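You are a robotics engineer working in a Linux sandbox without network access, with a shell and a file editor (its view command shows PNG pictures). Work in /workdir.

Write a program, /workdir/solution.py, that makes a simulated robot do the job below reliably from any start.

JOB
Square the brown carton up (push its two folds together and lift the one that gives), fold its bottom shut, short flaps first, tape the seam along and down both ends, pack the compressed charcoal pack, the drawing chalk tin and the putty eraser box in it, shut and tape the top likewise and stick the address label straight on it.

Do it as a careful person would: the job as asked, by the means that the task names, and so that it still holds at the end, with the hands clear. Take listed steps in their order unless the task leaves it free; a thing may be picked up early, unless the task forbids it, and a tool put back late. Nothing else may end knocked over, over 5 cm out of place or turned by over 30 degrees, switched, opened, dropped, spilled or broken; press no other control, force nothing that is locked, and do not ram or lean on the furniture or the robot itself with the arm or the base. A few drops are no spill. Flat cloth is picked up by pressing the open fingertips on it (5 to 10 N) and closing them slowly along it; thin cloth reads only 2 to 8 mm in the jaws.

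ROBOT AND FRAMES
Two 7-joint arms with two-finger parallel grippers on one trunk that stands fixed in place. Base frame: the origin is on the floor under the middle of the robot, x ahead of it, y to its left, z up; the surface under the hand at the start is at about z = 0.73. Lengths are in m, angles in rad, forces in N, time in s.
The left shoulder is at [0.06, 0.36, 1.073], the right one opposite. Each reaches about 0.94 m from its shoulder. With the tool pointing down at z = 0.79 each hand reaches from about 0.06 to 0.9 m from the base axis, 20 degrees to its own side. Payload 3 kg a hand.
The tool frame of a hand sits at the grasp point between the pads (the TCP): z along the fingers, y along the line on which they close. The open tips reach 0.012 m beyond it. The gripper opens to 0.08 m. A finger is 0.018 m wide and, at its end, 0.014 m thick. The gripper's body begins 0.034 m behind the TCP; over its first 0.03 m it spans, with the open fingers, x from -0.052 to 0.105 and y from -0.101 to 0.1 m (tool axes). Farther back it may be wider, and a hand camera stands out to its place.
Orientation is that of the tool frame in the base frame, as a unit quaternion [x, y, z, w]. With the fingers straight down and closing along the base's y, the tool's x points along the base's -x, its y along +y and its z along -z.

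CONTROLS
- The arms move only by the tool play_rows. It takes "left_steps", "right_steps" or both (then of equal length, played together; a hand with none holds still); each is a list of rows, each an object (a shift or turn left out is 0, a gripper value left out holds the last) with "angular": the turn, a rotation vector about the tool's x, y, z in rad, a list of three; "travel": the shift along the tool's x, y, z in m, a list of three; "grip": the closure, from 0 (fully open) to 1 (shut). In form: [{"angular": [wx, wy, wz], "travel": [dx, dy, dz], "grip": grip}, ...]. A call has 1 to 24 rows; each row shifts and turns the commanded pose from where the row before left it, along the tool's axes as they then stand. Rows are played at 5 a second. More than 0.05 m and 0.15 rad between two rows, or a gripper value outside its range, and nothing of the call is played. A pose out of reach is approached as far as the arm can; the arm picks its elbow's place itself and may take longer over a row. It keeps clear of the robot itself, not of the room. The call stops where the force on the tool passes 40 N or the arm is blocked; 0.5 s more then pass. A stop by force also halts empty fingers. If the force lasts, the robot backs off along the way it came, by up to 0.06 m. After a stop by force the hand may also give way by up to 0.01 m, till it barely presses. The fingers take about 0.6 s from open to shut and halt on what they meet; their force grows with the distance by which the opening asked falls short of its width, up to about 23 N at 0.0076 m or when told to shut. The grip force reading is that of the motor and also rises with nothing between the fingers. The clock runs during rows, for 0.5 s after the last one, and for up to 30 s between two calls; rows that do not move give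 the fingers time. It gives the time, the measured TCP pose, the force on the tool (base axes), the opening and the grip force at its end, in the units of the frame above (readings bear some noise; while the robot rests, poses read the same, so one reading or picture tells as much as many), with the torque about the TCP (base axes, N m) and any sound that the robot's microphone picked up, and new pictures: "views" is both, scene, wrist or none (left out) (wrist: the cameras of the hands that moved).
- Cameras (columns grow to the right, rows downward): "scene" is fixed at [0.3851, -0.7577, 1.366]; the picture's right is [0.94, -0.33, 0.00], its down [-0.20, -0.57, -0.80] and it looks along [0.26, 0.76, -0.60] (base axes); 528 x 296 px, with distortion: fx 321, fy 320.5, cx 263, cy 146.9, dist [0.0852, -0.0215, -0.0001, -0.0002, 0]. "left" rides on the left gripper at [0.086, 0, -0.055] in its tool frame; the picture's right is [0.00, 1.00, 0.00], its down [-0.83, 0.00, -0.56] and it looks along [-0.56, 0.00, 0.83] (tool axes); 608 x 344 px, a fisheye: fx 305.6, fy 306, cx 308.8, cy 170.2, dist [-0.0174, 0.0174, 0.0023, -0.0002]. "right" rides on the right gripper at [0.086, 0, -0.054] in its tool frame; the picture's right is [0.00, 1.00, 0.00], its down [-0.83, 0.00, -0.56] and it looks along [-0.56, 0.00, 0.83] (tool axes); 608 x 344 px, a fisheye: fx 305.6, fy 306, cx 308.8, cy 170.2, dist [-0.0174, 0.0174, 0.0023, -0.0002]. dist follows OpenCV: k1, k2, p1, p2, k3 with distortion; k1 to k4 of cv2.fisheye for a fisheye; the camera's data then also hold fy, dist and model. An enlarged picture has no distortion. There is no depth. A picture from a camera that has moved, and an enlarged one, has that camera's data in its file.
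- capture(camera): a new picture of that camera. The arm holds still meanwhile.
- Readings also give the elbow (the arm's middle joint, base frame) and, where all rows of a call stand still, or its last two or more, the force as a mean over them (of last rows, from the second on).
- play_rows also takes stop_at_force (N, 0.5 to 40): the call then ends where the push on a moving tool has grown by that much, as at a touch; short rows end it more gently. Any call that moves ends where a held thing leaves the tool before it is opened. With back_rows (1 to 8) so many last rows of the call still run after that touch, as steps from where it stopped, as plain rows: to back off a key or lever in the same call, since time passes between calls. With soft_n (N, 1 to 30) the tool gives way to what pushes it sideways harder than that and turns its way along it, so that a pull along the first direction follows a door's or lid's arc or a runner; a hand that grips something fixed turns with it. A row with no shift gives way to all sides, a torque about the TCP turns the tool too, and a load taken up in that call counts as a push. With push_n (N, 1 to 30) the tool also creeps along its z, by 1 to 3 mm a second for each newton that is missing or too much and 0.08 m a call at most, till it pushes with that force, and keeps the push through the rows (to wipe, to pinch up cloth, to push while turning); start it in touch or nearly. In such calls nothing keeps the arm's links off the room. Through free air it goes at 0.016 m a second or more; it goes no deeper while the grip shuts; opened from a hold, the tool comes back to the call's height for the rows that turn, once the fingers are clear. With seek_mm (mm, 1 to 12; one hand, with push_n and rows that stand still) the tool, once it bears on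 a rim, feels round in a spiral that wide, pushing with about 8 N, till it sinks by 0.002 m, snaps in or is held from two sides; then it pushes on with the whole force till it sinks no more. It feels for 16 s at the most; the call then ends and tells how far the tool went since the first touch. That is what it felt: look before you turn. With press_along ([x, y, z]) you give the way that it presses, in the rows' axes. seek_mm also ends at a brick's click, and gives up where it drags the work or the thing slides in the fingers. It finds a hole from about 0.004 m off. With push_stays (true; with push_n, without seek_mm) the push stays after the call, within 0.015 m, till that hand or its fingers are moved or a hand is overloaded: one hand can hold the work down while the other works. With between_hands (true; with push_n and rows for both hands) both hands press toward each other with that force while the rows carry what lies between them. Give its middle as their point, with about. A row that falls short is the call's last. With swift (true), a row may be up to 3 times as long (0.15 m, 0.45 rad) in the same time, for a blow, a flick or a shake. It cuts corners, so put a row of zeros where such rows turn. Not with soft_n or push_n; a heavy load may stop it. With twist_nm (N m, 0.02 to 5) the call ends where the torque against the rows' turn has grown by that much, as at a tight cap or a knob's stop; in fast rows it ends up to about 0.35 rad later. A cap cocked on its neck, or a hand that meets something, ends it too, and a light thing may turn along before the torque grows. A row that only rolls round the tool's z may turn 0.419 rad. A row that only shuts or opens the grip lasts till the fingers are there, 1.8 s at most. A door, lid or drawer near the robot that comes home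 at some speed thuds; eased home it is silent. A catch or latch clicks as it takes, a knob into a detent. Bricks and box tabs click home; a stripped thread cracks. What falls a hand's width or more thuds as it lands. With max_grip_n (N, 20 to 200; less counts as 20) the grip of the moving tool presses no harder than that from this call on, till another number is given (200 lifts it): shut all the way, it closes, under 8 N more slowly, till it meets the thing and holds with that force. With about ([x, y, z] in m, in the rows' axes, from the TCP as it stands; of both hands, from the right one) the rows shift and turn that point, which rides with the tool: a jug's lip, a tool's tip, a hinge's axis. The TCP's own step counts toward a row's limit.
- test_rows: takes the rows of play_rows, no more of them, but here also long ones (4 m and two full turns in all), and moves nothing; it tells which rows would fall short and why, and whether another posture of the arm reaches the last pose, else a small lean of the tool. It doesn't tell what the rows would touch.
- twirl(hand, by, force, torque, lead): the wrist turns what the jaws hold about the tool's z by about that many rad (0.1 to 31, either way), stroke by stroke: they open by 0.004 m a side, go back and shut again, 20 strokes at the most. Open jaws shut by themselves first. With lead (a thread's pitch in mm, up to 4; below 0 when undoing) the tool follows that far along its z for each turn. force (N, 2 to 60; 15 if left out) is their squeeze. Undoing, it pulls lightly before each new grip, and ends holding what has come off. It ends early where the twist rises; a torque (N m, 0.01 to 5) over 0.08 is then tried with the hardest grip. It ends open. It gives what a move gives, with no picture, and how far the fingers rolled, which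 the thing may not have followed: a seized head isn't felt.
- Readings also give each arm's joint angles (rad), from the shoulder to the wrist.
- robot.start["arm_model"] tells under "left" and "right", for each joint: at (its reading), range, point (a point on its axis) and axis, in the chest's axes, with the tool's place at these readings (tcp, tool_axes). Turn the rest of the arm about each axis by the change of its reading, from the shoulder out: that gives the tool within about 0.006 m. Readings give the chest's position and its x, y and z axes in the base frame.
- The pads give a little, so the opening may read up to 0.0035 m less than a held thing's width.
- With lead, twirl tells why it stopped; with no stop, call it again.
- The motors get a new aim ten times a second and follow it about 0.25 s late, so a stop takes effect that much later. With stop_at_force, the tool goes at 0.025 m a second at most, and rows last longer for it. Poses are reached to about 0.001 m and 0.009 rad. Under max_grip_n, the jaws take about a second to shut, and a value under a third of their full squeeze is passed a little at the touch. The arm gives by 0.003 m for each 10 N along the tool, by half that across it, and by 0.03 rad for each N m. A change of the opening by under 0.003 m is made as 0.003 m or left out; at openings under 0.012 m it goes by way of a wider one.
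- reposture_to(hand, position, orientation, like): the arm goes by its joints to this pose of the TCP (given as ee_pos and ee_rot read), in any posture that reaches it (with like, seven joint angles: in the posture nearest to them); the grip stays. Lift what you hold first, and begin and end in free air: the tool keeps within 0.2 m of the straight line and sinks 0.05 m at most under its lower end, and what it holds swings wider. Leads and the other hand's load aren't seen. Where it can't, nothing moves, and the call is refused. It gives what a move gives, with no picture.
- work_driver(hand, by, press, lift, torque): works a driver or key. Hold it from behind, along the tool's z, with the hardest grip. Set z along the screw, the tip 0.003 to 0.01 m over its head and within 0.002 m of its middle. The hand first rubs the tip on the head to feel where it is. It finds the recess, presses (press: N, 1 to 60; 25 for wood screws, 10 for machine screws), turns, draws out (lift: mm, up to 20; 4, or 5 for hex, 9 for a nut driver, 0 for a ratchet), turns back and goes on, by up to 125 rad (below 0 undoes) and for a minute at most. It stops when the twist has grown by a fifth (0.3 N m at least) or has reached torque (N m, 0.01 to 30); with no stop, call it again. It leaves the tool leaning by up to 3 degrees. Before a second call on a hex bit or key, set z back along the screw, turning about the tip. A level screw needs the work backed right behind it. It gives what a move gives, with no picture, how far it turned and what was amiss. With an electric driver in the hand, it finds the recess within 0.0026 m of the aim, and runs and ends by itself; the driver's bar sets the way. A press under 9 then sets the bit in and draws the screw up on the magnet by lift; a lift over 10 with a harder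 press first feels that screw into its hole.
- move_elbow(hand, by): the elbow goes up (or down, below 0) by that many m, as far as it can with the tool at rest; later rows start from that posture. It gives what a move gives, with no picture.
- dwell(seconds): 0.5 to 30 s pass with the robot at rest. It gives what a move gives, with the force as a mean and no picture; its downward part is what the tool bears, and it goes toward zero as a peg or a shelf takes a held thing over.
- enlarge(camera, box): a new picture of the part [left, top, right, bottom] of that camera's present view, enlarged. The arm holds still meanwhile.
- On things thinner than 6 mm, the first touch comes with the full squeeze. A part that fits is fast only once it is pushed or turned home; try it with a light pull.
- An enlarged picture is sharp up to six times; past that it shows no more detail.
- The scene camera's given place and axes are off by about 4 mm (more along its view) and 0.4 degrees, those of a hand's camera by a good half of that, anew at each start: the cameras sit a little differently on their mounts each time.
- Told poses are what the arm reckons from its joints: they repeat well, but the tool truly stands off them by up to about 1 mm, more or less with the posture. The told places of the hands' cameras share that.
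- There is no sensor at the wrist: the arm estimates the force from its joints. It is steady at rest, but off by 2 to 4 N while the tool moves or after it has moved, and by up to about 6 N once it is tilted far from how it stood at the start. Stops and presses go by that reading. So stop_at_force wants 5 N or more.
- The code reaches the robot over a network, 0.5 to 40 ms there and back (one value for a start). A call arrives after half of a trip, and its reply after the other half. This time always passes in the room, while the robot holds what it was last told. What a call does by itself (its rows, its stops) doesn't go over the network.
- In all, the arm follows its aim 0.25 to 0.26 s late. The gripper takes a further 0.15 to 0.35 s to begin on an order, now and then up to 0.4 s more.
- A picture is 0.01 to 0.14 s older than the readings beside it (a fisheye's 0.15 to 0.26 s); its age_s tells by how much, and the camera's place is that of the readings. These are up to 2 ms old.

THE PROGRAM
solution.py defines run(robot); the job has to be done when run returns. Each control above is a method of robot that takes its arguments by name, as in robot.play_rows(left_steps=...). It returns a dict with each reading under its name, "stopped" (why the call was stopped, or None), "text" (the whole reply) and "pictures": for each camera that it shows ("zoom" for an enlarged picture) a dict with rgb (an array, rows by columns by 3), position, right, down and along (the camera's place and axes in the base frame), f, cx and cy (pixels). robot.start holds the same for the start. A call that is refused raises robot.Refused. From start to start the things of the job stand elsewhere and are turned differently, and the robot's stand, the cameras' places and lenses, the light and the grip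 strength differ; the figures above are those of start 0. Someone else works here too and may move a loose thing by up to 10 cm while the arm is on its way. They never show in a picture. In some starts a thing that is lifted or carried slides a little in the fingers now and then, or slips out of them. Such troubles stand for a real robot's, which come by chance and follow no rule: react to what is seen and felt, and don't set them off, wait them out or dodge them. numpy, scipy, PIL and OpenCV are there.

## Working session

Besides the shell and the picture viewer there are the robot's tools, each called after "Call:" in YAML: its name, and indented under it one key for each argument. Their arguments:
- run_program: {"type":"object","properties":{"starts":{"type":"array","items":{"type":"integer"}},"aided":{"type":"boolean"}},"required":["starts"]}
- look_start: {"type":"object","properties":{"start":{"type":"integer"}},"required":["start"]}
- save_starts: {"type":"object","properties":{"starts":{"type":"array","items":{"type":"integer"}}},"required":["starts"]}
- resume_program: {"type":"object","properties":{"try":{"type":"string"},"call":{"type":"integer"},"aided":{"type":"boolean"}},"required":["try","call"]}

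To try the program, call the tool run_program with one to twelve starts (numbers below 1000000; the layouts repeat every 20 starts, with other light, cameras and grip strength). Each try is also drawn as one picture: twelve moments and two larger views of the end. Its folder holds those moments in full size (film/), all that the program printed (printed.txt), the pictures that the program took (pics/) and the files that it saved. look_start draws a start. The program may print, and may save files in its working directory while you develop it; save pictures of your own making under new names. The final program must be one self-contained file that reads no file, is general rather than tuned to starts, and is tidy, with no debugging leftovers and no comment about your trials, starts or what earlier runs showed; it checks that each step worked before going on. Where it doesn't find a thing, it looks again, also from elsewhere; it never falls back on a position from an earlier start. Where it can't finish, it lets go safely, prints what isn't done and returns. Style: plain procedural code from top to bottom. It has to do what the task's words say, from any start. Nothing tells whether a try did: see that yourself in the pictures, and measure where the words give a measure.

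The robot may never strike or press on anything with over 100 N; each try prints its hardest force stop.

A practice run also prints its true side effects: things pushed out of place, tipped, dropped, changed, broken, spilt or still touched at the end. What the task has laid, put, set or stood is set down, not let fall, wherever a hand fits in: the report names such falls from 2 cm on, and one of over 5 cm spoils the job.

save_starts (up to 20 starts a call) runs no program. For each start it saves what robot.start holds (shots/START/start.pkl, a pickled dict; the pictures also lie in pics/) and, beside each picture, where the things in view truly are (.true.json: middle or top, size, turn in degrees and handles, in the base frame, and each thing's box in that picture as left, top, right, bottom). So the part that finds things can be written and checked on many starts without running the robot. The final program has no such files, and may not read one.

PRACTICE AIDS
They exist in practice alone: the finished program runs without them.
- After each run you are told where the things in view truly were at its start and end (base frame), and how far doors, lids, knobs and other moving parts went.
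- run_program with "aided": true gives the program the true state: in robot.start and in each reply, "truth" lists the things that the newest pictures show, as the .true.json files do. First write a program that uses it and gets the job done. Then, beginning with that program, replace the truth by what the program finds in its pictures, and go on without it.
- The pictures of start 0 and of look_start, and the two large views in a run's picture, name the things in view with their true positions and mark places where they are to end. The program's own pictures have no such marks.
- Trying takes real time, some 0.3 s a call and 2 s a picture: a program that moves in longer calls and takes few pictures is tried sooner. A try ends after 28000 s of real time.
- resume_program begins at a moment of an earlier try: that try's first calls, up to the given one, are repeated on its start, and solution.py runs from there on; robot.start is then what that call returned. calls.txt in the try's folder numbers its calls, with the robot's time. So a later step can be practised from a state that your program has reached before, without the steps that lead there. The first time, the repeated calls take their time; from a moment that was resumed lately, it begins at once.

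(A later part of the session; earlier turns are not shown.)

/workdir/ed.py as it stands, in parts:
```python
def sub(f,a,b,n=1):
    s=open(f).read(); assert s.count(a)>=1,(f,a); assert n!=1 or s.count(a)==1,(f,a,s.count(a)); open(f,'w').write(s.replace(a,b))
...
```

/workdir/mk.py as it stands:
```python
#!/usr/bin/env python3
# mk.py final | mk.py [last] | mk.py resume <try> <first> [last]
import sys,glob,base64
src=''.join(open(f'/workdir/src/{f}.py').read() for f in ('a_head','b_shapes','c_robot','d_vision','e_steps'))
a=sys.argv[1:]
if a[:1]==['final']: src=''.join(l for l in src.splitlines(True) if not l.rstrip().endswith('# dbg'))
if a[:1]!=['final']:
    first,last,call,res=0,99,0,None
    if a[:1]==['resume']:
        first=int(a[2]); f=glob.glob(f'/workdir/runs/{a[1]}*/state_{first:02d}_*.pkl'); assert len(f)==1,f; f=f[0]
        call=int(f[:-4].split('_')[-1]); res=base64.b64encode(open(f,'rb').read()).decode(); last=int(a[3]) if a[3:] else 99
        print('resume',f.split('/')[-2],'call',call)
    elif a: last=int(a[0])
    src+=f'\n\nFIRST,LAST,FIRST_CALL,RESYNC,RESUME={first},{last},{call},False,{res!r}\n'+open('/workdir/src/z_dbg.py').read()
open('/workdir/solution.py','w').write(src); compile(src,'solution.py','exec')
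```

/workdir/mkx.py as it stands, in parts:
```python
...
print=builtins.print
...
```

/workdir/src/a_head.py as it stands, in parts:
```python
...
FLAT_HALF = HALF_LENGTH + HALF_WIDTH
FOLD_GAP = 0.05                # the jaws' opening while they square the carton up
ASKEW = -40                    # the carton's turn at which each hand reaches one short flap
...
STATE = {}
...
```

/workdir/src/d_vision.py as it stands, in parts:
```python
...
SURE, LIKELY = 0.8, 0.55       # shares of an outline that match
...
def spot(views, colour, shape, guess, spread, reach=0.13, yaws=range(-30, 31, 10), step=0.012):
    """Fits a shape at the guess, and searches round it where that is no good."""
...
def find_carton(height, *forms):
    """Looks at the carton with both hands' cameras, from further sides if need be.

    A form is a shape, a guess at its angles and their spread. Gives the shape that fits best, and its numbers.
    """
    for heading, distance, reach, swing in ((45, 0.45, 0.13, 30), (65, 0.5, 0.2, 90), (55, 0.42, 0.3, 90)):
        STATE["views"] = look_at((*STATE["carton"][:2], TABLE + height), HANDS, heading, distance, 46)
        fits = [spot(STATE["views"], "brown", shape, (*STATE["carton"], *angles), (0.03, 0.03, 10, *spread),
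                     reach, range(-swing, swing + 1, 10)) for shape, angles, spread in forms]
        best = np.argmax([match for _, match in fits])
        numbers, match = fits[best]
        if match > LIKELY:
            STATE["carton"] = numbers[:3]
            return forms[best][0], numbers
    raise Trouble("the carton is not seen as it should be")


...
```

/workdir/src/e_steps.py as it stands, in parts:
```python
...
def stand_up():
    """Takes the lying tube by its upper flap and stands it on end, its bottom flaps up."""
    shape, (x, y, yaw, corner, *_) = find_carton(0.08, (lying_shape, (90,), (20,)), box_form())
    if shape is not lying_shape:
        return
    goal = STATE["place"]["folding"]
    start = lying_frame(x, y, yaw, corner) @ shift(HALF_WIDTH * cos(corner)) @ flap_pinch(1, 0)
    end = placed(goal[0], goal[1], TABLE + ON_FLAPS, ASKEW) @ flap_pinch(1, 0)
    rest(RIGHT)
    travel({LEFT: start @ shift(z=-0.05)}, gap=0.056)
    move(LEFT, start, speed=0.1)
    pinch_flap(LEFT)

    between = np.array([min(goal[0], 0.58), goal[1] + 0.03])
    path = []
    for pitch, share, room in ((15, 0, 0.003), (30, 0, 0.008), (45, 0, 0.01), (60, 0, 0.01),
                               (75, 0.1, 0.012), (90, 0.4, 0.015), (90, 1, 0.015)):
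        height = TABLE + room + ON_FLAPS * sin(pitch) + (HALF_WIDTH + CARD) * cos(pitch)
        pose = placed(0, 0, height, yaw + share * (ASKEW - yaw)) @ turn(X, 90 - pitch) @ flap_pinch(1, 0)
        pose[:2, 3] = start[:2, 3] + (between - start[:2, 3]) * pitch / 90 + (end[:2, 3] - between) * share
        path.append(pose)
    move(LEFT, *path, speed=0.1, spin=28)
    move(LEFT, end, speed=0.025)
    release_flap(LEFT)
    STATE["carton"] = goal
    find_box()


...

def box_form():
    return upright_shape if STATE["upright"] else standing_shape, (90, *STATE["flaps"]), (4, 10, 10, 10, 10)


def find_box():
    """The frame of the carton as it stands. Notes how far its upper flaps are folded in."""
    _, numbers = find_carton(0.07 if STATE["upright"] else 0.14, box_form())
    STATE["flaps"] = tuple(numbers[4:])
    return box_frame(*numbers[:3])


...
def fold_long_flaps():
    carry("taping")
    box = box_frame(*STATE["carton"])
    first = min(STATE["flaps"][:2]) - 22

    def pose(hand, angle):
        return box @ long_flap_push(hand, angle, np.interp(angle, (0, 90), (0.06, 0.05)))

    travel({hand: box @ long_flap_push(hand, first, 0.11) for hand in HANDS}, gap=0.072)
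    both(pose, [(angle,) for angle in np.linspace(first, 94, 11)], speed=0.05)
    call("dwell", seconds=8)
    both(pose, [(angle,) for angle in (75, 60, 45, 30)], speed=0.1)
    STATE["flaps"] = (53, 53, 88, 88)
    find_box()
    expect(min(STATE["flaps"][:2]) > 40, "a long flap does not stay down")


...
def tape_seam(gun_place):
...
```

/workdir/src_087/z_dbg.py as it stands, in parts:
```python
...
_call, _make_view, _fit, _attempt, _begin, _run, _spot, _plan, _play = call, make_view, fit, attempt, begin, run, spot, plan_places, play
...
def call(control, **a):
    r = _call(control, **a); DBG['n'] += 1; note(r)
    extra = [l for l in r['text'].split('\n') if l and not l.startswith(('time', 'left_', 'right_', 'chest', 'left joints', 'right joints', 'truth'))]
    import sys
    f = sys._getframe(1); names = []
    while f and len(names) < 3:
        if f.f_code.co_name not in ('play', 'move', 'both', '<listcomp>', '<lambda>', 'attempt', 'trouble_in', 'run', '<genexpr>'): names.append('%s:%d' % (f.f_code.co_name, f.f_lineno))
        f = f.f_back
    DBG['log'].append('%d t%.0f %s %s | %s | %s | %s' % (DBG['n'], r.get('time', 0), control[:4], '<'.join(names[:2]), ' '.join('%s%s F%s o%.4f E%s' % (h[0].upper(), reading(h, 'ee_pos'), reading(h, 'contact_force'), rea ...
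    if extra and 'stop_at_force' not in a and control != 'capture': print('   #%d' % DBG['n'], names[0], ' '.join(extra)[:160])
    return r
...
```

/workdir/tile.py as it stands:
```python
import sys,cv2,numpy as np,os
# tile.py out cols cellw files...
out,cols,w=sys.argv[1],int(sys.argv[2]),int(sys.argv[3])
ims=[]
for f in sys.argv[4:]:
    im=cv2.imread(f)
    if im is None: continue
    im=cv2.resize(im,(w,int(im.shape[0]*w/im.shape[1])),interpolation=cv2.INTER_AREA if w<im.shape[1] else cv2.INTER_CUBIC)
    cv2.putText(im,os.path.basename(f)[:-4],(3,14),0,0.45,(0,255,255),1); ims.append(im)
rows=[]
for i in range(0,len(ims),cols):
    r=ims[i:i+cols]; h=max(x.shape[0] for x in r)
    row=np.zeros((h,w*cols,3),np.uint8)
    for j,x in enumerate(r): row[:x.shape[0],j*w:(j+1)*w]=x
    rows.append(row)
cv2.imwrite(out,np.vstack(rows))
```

```bash
cd /workdir && cp -r src src_109 && cat ed.py && python3 - <<'E'
from ed import *
sub(D,'''    A form is a shape, a guess at its angles and their spread. Gives the shape that fits best, and its numbers.
''','''    A form is a shape, a guess at its angles and their spread. Gives the first shape that fits well, or else the best
    one, and its numbers.
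''')
sub(D,'''        fits = [spot(STATE["views"], "brown", shape, (*STATE["carton"], *angles), (0.03, 0.03, 10, *spread),
                     reach, range(-swing, swing + 1, 10)) for shape, angles, spread in forms]
        best = np.argmax([match for _, match in fits])
''','''        fits = []
        for shape, angles, spread in forms:
            fits.append(spot(STATE["views"], "brown", shape, (*STATE["carton"], *angles), (0.03, 0.03, 10, *spread),
                             reach, range(-swing, swing + 1, 10)))
            if fits[-1][1] > SURE:
                break
        best = np.argmax([match for _, match in fits])
''')
sub(S,'''def box_form():
    return upright_shape if STATE["upright"] else standing_shape, (90, *STATE["flaps"]), (4, 10, 10, 10, 10)
''','''def box_form(flaps):
    return upright_shape if STATE["upright"] else standing_shape, (90, *flaps), (4, 10, 10, 10, 10)
''')
sub(S,'''    _, numbers = find_carton(0.07 if STATE["upright"] else 0.14, box_form())
''','''    others = [(long, long, short, short) for long, short in FLAP_RESTS]
    _, numbers = find_carton(0.07 if STATE["upright"] else 0.14, *map(box_form, [STATE["flaps"], *others]))
''')
sub(S,'(lying_shape, (90,), (20,)), box_form())','(lying_shape, (90,), (20,)), box_form(STATE["flaps"]))')
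sub(A,'''FOLD_GAP = 0.05 ''','''FLAP_RESTS = ((0, 0), (0, 88), (-48, 0), (-48, 88), (25, 88), (53, 88), (90, 90))      # of the long and the short ones
FOLD_GAP = 0.05 ''')
sub(S,'np.linspace(first, 94, 11)','np.linspace(first, 93, 11)')
E
cat mkx.py; cat > x.py <<'E'
def experiment():
    for step in (fold_long_flaps, lambda: tape_seam("gun's own")):
        print(_attempt(step))
E
python3 mkx.py 109_start108 14 460 x.py
```

```text
def sub(f,a,b,n=1):
    s=open(f).read(); assert s.count(a)>=1,(f,a); assert n!=1 or s.count(a)==1,(f,a,s.count(a)); open(f,'w').write(s.replace(a,b))
def cut(f,a,b,new):
    s=open(f).read(); assert s.count(a)==1,(a,s.count(a)); i=s.index(a); j=s.index(b,i+1); open(f,'w').write(s[:i]+new+s[j:])
A,B,C,D,S=('/workdir/src/%s.py'%n for n in ('a_head','b_shapes','c_robot','d_vision','e_steps'))
#!/usr/bin/env python3
# mkx.py <try> <state step> <call> <experiment file>: experiment() runs with that step's STATE, aim = measured
import sys,glob,base64
src=''.join(open(f'/workdir/src/{f}.py').read() for f in ('a_head','b_shapes','c_robot','d_vision','e_steps'))
t,first,call,x=sys.argv[1:]
f=glob.glob(f'/workdir/runs/{t}*/state_{int(first):02d}_*.pkl')[0]
res=base64.b64encode(open(f,'rb').read()).decode()
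src+=f'\n\nFIRST,LAST,FIRST_CALL,RESYNC,RESUME=0,99,{call},{int(f[:-4].split("_")[-1])!=int(call)},{res!r}\n'+open('/workdir/src/z_dbg.py').read()+'''
print=builtins.print
def zoom(name,c,half=0.25):
    p=DBG.get('scene') or call('capture',camera='scene')['pictures']['scene']; DBG['scene']=p
    d=np.array(c)-p['position']; z=d@p['along']; u=p['cx']+p['f']*(d@p['right'])/z; v=p['cy']+p['f']*(d@p['down'])/z; r=p['f']*half/z
    cv2.imwrite(name+'.png',np.asarray(call('enlarge',camera='scene',box=[int(b) for b in (max(0,u-r),max(0,v-r),min(527,u+r),min(295,v+r))])['pictures']['zoom']['rgb'])[:,:,::-1])
def snap(name,hand): cv2.imwrite(name+'.png',np.asarray(call('capture',camera=hand)['pictures'][hand]['rgb'])[:,:,::-1])
'''+open(x).read()+'\ndef _run(robot):\n    begin(robot); experiment()\n'
open('/workdir/solution.py','w').write(src); compile(src,'solution.py','exec')
```

Call:
resume_program:
  try: "109_start108"
  call: 460
  aided: true

```text
start 108: the program ran to its end; ended at 968 s after 64 calls; force stops 1, the hardest at 40 N; side effects: none; picture: runs/110_start108/film.png
truly, at the start (base frame, m): brown carton middle [0.643, -0.155, 0.732], turned -90.0 degrees; compressed charcoal pack middle [0.654, 0.12, 0.76], turned -95.0 degrees; brown carton inside top [0.603, -0.155, 0.813], turned -90.0 degrees; drawing chalk tin middle [0.565, 0.142, 0.759], turned -95.0 degrees; putty eraser box middle [0.566, 0.027, 0.765], turned -5.0 degrees; address label middle [0.775, 0.032, 0.805], turned -104.0 degrees; brown carton front bottom flap middle [0.557, -0.155, 0.732], turned to 0.0 degrees (shut 90.0, open 0.0); brown carton back bottom flap middle [0.557, -0.315, 0.741], turned to 0.0 degrees (shut 90.0, open 0.0); brown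 carton left bottom flap middle [0.561, -0.125, 0.738], turned to 0.0 degrees (shut 90.0, open 0.0); brown carton right bottom flap middle [0.561, -0.345, 0.735], turned to -0.0 degrees (shut 90.0, open 0.0); order board middle [0.606, 0.094, 0.746], turned -95.0 degrees; brown carton back wall middle [0.643, -0.315, 0.741], turned to 178.0 degrees (shut 90.0, open 0.0); brown carton left wall middle [0.643, -0.125, 0.738], turned to 2.0 degrees (shut 90.0, open 0.0); brown carton right wall middle [0.643, -0.345, 0.735], turned to 2.0 degrees (shut 90.0, open 0.0); brown carton left top flap middle [0.725, -0.125, 0.738], turned to 0.0 degrees (shut 90.0, open 0.0); brown carton front top flap middle [0.729, -0.155, 0.732], turned to 0.0 degrees (shut 90.0, open 0.0)
truly, at the end (base frame, m): brown carton middle [0.622, -0.313, 0.777], turned -180.0 degrees; address label middle [0.775, 0.032, 0.805], turned -104.0 degrees; brown carton left top flap middle [0.69, -0.232, 0.818], turned to 91.6 degrees (shut 90.0, open 0.0); brown carton left wall middle [0.73, -0.23, 0.777], turned to 87.6 degrees (shut 90.0, open 0.0); brown carton front top flap middle [0.622, -0.273, 0.823], turned to 90.3 degrees (shut 90.0, open 0.0); brown carton back top flap middle [0.615, -0.19, 0.823], turned to 90.3 degrees (shut 90.0, open 0.0); brown carton right top flap middle [0.547, -0.23, 0.819], turned to 90.1 degrees (shut 90.0, open 0.0); red tape gun middle [0.68, -0.559, 0.759], turned 3.0 degrees; brown carton back wall middle [0.615, -0.15, 0.777], turned to 92.4 degrees (shut 90.0, open 0.0); brown carton right wall middle [0.507, -0.232, 0.777], turned to 87.6 degrees (shut 90.0, open 0.0); leaflet middle [1.029, -0.16, 0.863], turned -88.0 degrees; label feeder middle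 [0.8, 0.026, 0.767], turned -104.0 degrees; order board middle [0.606, 0.094, 0.746], turned -95.0 degrees
truly, parts that move: brown carton front bottom flap turns from 90 (shut) to 0 (open) degrees: 0 at the start, 0 to 90.3 on the way, 90 at the end; brown carton back bottom flap turns from 90 (shut) to 0 (open) degrees: 0 at the start, -2.4 to 90.3 on the way, 90 at the end; brown carton left bottom flap turns from 90 (shut) to 0 (open) degrees: 0 at the start, 0 to 151.4 on the way, 89.7 at the end; brown carton right bottom flap turns from 90 (shut) to 0 (open) degrees: -0 at the start, -0 to 151.1 on the way, 89.7 at the end; brown carton back wall turns from 90 (shut) to 0 (open) degrees: 178 at the start, 45 to 178 on the way, 92.4 at the end; brown carton left wall turns from 90 (shut) to 0 (open) degrees: 2 at the start, 2 to 135 on the way, 87.6 at the end; brown carton right wall turns from 90 (shut) to 0 (open) degrees: 2 at the start, 2 to 135 on the way, 87.6 at the end; brown carton left top flap turns from 90 (shut) to 0 (open) degrees: 0 at the start, 0 to 151.9 on the way, 91.6 at the end
st at 40 N
   #482 travel:487 stops so far: 1, the hardest at 40 N
  fit 483 red gun_ q1.00 (0.701 -0.746 1.1) 
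   #484 take_gun:863 stops so far: 1, the hardest at 40 N
   #486 set_jaws:416 stops so far: 1, the hardest at 40 N
   #488 take_gun:867 stops so far: 1, the hardest at 40 N
   #489 run_gun:1221 stops so far: 1, the hardest at 40 N
   #490 run_gun:1222 stops so far: 1, the hardest at 40 N
   #491 roll:1176 stops so far: 1, the hardest at 40 N
   #493 roll:1176 heard: rip stops so far: 1, the hardest at 40 N
PRESS 0.118 5.2 0.0219 34.3
   #494 roll:1176 heard: rip stops so far: 1, the hardest at 40 N
   #495 roll:1176 stops so far: 1, the hardest at 40 N
   #496 roll:1176 stops so far: 1, the hardest at 40 N
   #497 roll:1176 heard: rip stops so far: 1, the hardest at 40 N
   #498 roll:1176 heard: rip stops so far: 1, the hardest at 40 N
   #499 run_gun:1233 stops so far: 1, the hardest at 40 N
   #500 run_gun:1234 heard: rip stops so far: 1, the hardest at 40 N
   #501 run_gun:1235 stops so far: 1, the hardest at 40 N
   #502 roll:1176 heard: rip, rip, rip stops so far: 1, the hardest at 40 N
   #503 roll:1176 heard: rip stops so far: 1, the hardest at 40 N
   #504 roll:1176 heard: rip stops so far: 1, the hardest at 40 N
PRESS -0.118 11.0 0.0219 35.0
   #505 roll:1176 heard: rip, snap, rip stops so far: 1, the hardest at 40 N
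   #506 roll:1176 stops so far: 1, the hardest at 40 N
   #507 roll:1176 stops so far: 1, the hardest at 40 N
   #508 roll:1176 heard: snap stops so far: 1, the hardest at 40 N
   #509 roll:1176 stops so far: 1, the hardest at 40 N
   #510 run_gun:1242 stops so far: 1, the hardest at 40 N
   #511 run_gun:1243 stops so far: 1, the hardest at 40 N
   #512 run_gun:1244 stops so far: 1, the hardest at 40 N
   #513 run_gun:1244 stops so far: 1, the hardest at 40 N
   #514 travel:487 stops so far: 1, the hardest at 40 N
   #516 set_jaws:416 stops so far: 1, the hardest at 40 N
   #517 lay_gun:876 stops so far: 1, the hardest at 40 N
   #518 straighten:467 stops so far: 1, the hardest at 40 N
   #519 straighten:470 stops so far: 1, the hardest at 40 N
   #520 travel:487 stops so far: 1, the hardest at 40 N
  fit 521 brown upri q0.99 (0.618 -0.232 0.5) [92 85 87 90 90] err -0.3 -0.1 0.5 bbf=90 btf=90 fbf=90 ftf=90 ltf=92 rbf=90 rtf=90
GAINS [0.53 0.53 0.53 0.53 0.55 0.55 0.54 0.53 0.54 0.54 0.62]
GAINS [0.58 0.44 0.35 0.35]
   #523 travel:487 stops so far: 1, the hardest at 40 N
GAINS [0.2  0.19 0.19 0.19]
True
end #524 t968 cpu 9
```

```bash
cd /workdir && cat t29.py; grep -c "rip, snap" runs/109_*/dbg.txt; grep -h "snap" runs/109_*/dbg.txt | cut -c1-80; python3 t29.py 109_start105 109_start106 109_start109 109_start110 109_start111
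```

```text
exec(open('dv.py').read())
import re
ims=[]
for r in sys.argv[1:]:
    d=glob.glob(f'runs/{r}*')[0]
    txt=open(d+'/dbg.txt').read().split('\n'); L=open(d+'/log.txt').read().split('\n')
    ns=[int(l.split()[0]) for l in L if ' capt ' in l]
    last=None; k=0; out={}
    for l in txt:
        m=re.match(r'  fit (\d+) brown (stan|upri) q\S+ \((\S+) (\S+) (\S+)\)',l)
        if m: last=m; k=0
        if l.startswith('GAINS'):
            k+=1
            if k==3: out[last[2]]=last
    for m in out.values():
        n=min(x for x in ns if x>int(m[1])+1)
        box=placed(float(m[3]),float(m[4]),TABLE+(ON_FLAPS if m[2]=='stan' else ON_BOTTOM),float(m[5]))
        ims+=[wall(view(r,int(m[1])),box,-1)[:,50:-50],wall(view(r,n),box,1)[:,50:-50]]
sheet(ims,8)
runs/109_start105/dbg.txt:1
runs/109_start106/dbg.txt:1
runs/109_start108/dbg.txt:0
runs/109_start109/dbg.txt:1
runs/109_start110/dbg.txt:1
runs/109_start111/dbg.txt:1
   #165 roll:1169 heard: snap
   #440 roll:1169 heard: rip, snap, rip
   #443 roll:1169 heard: snap
   #166 roll:1169 heard: snap
   #399 roll:1169 heard: rip, snap, rip
   #402 roll:1169 heard: snap
   #246 roll:1169 heard: snap
   #160 roll:1169 heard: snap
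   #388 roll:1169 heard: rip, snap, rip
   #391 roll:1169 heard: snap
   #164 roll:1169 heard: snap
   #393 roll:1169 heard: rip, snap, rip
   #395 roll:1169 heard: snap
   #221 roll:1169 heard: snap
   #468 roll:1169 heard: rip, snap, rip
   #471 roll:1169 heard: snap
```

View /workdir/v/a.png

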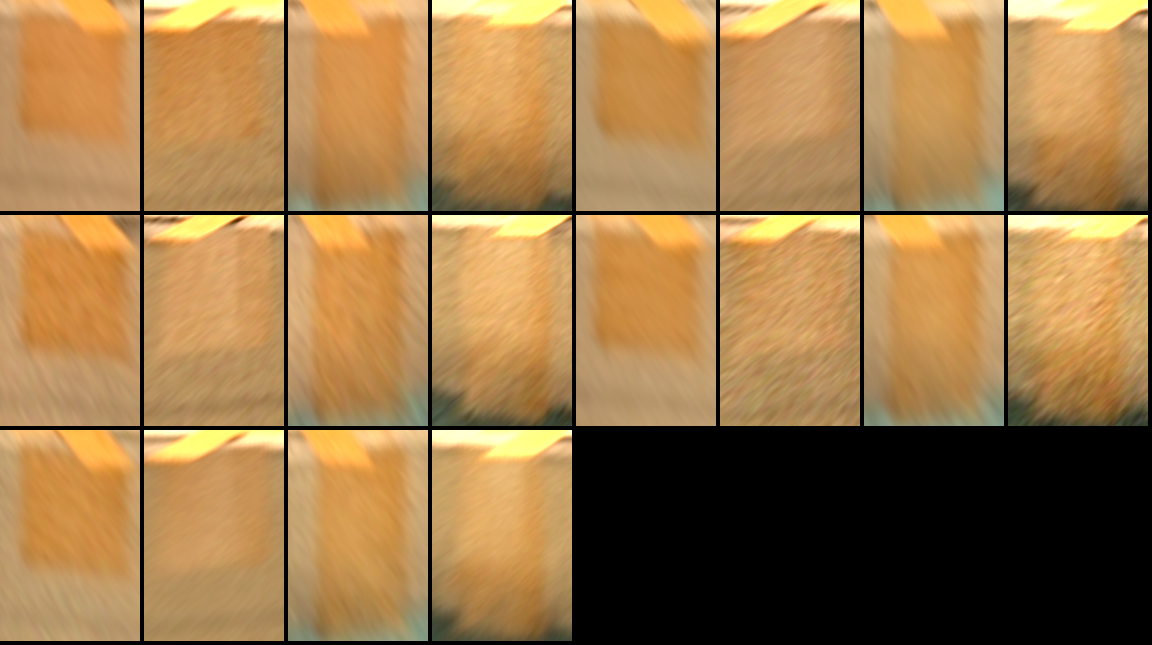

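```bash
cd /workdir && ls runs | head -30; find runs -name "*zoom*.png" | head -20; ls v | head -50
```

```text
002_start0
003_start0
004_start11
005_start14
006_start14
007_start14
008_start14
009_start14
010_start14
011_start14
012_start14
013_start14
014_start14
015_start14
016_start14
017_start14
018_start14
019_start14
020_start14
021_start14
022_start14
023_start14
024_start14
025_start14
026_start14
027_start14
028_start34
028_start54
029_start9
030_start14
runs/012_start14/pics/044_zoom.png
runs/012_start14/pics/029_zoom.png
runs/012_start14/pics/041_zoom.png
runs/012_start14/pics/039_zoom.png
runs/012_start14/pics/034_zoom.png
runs/012_start14/pics/031_zoom.png
runs/045_start14/pics/188_zoom.png
runs/005_start14/pics/021_zoom.png
runs/005_start14/pics/012_zoom.png
runs/005_start14/pics/003_zoom.png
runs/005_start14/pics/017_zoom.png
runs/005_start14/pics/019_zoom.png
runs/005_start14/pics/015_zoom.png
runs/013_start14/pics/045_zoom.png
runs/004_start11/pics/004_zoom.png
runs/004_start11/pics/022_zoom.png
runs/004_start11/pics/020_zoom.png
runs/004_start11/pics/013_zoom.png
runs/004_start11/pics/017_zoom.png
runs/004_start11/pics/015_zoom.png
a.png
all0.png
all1.png
b.png
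pl0.png
pl13.png
pl2.png
pl3.png
pl6.png
pl8.png
t.png
t2.png
top.png
```

```bash
cd /workdir && ls runs/002_start0/pics runs/003_start0/pics | grep -v json; ls runs/002_start0 runs/003_start0
```

```text
runs/002_start0/pics:
000_left.png
000_right.png
000_scene.png
002_right.png
004_right.png
005_zoom.png
006_zoom.png
009_right.png
010_zoom.png

runs/003_start0/pics:
000_left.png
000_right.png
000_scene.png
002_right.png
003_zoom.png
005_right.png
006_zoom.png
009_right.png
010_zoom.png
013_right.png
014_zoom.png
018_right.png
019_zoom.png
021_right.png
022_zoom.png
026_left.png
027_zoom.png
029_left.png
030_zoom.png
033_left.png
034_zoom.png
038_right.png
039_zoom.png
runs/002_start0:
a.pkl
a.png
b.pkl
b.png
c.pkl
c.png
calls.txt
d.pkl
d.png
e.pkl
e.png
f.pkl
f.png
film
film.png
pics
printed.txt
solution.py

runs/003_start0:
c.pkl
c.png
calls.txt
cz.pkl
cz.png
film
film.png
g0.pkl
g0.png
g1.pkl
g1.png
g2.pkl
g2.png
g3.pkl
g3.png
g4.pkl
g4.png
g5.pkl
g5.png
gz0.pkl
gz0.png
gz1.pkl
gz1.png
gz2.pkl
gz2.png
gz3.pkl
gz3.png
gz4.pkl
gz4.png
gz5.pkl
gz5.png
l0.pkl
l0.png
l1.pkl
l1.png
l2.pkl
l2.png
lz0.pkl
lz0.png
lz1.pkl
lz1.png
lz2.pkl
lz2.png
pics
printed.txt
solution.py
```

```bash
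cd /workdir && python3 tile.py v/a.png 2 700 runs/002_start0/pics/005_zoom.png runs/002_start0/pics/006_zoom.png runs/002_start0/pics/010_zoom.png runs/003_start0/pics/003_zoom.png
```

```text
(no output)
```

View /workdir/v/a.png

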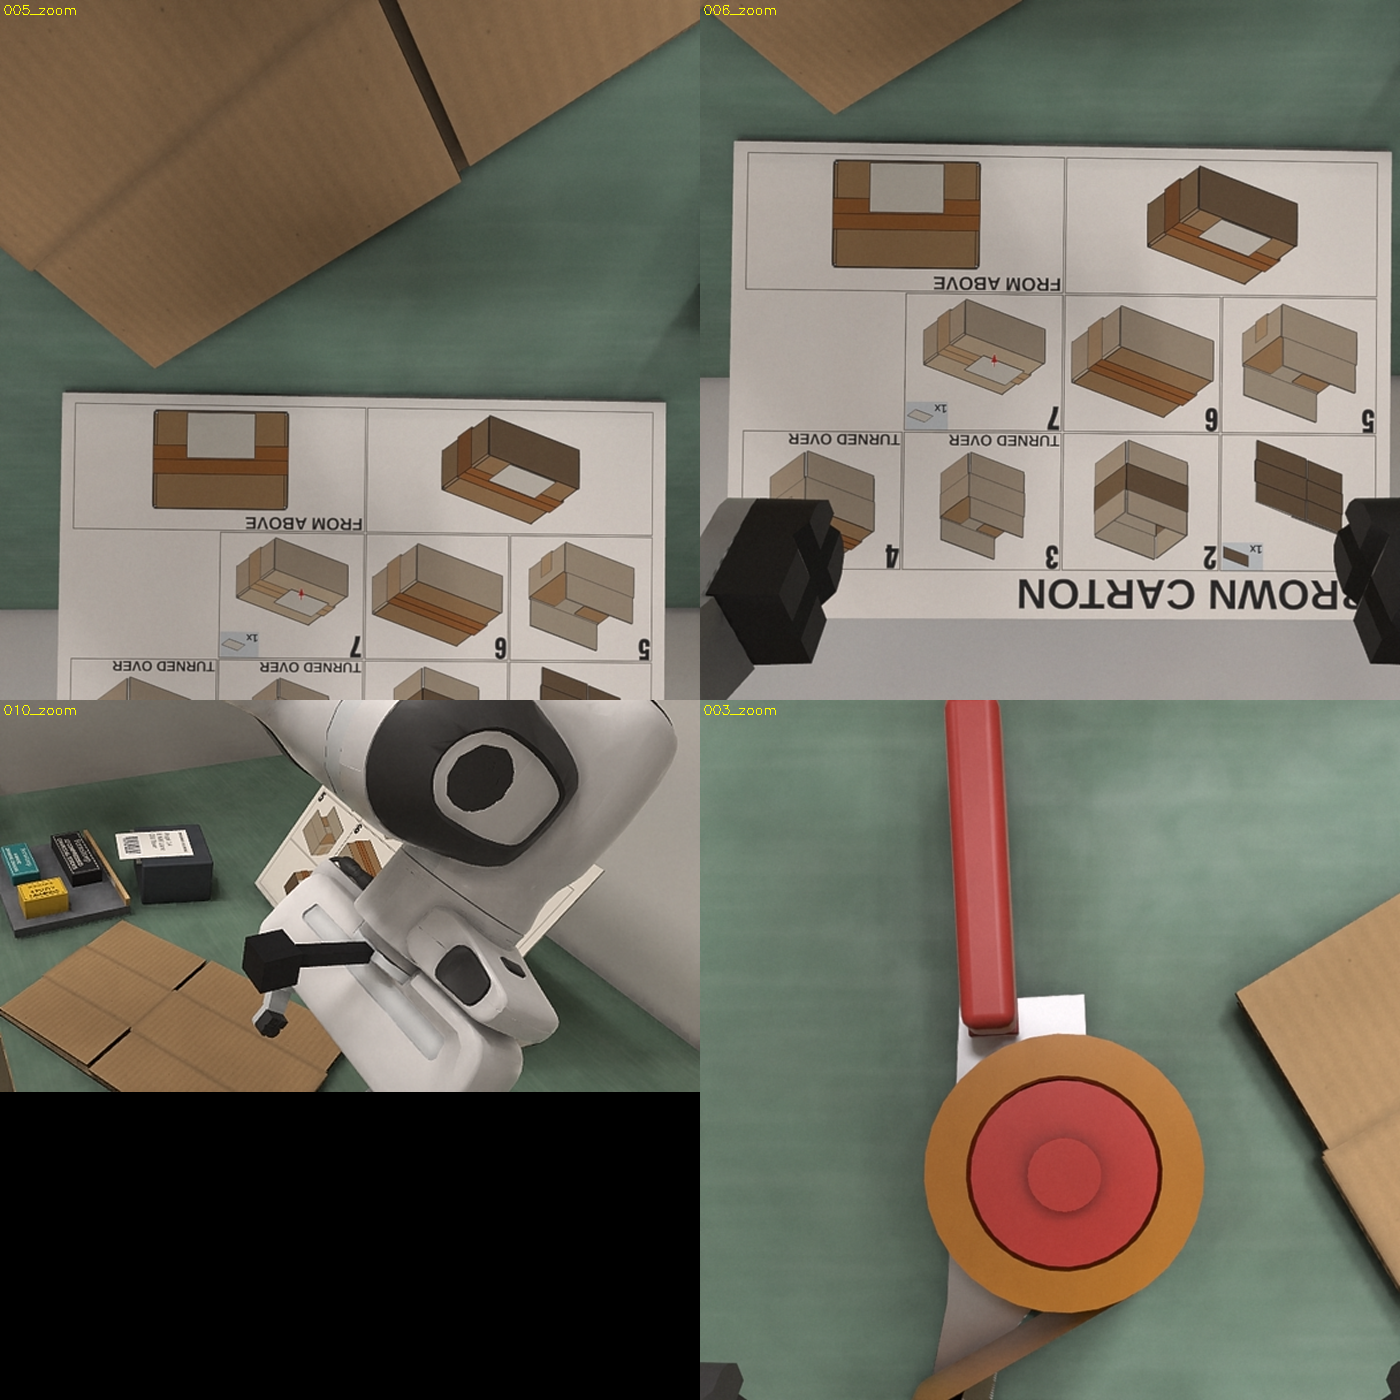

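```bash
cd /workdir && for d in $(ls -d runs/0[6-9]* runs/1*); do echo "$(echo $d | cut -c6-8) $(grep -h '^[A-Z_, ]*TAPE_END.* = ' $d/solution.py | cut -c1-60)"; done | uniq | awk '{k=$0; sub(/^[0-9]+ /,"",k); if(k!=p) print; p=k}'; for d in runs/087_* runs/096_* runs/104_*; do echo $d $(grep -h "snap" $d/dbg.txt $d/log.txt 2>/dev/null| grep -o "heard:.*" | tr '\n' '|' | cut -c1-150); done
```

```text
066 TAPE_END = 0.055               # how far the tape runs down 
068 TAPE_END = 0.065               # how far the tape runs down 
071 TAPE_END = 0.046               # how far the tape runs down 
096 BOTTOM_TAPE_END, TOP_TAPE_END = 0.054, 0.049       # how far
runs/087_start22 heard: snap|heard: rip, snap, rip|heard: snap|heard: snap|heard: rip, snap, rip|heard: snap|
runs/087_start23 heard: snap|heard: rip, snap, rip|heard: snap|heard: snap|heard: rip, snap, rip|heard: snap|
runs/087_start26 heard: snap|heard: rip, snap, rip|heard: snap|heard: snap|heard: rip, snap, rip|heard: snap|
runs/087_start27 heard: snap|heard: rip, snap, rip|heard: snap|heard: snap|heard: rip, snap, rip|heard: snap|
runs/087_start31 heard: snap|heard: rip, snap, rip|heard: snap|heard: snap|heard: rip, snap, rip|heard: snap|
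runs/087_start32 heard: snap|heard: rip, snap, rip stops so far: 2, the hardest at 40 N|heard: snap stops so far: 2, the hardest at 40 N|heard: snap|heard: rip, snap,
runs/087_start37 heard: snap|heard: rip, snap, rip|heard: snap|heard: snap|heard: rip, snap, rip|heard: snap|
runs/087_start39 heard: snap|heard: rip, snap, rip stops so far: 1, the hardest at 40 N|heard: snap stops so far: 1, the hardest at 40 N|heard: snap|heard: rip, snap,
runs/096_start66
runs/096_start70
runs/096_start72
runs/096_start75
runs/104_start105 heard: snap|heard: snap stops so far: 1|heard: snap, thud hardest press of base, trunk or arm so far: 35 N stops so far: 13 stopped in row 19 (right h
runs/104_start106 heard: snap|heard: snap|
runs/104_start107
runs/104_start36 heard: snap|heard: snap, rip|heard: rip, snap, rip|heard: snap|heard: snap|heard: snap, rip|heard: rip, snap, rip|heard: snap|
runs/104_start72 heard: snap|heard: rip, snap, rip|heard: snap|heard: snap|heard: rip, snap, rip|heard: snap|
runs/104_start75 heard: snap|heard: snap, rip|heard: rip, snap, rip|heard: snap|heard: snap|heard: snap, rip|heard: rip, snap, rip|heard: snap|
```

```bash
cd /workdir
python3 - <<'E'
from ed import *
sub('/workdir/src/z_dbg.py',"if l and not l.startswith(('time',","if l and not l.startswith(('stops so far', 'hardest press', 'time',")
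E
python3 mk.py
```

```text
(no output)
```

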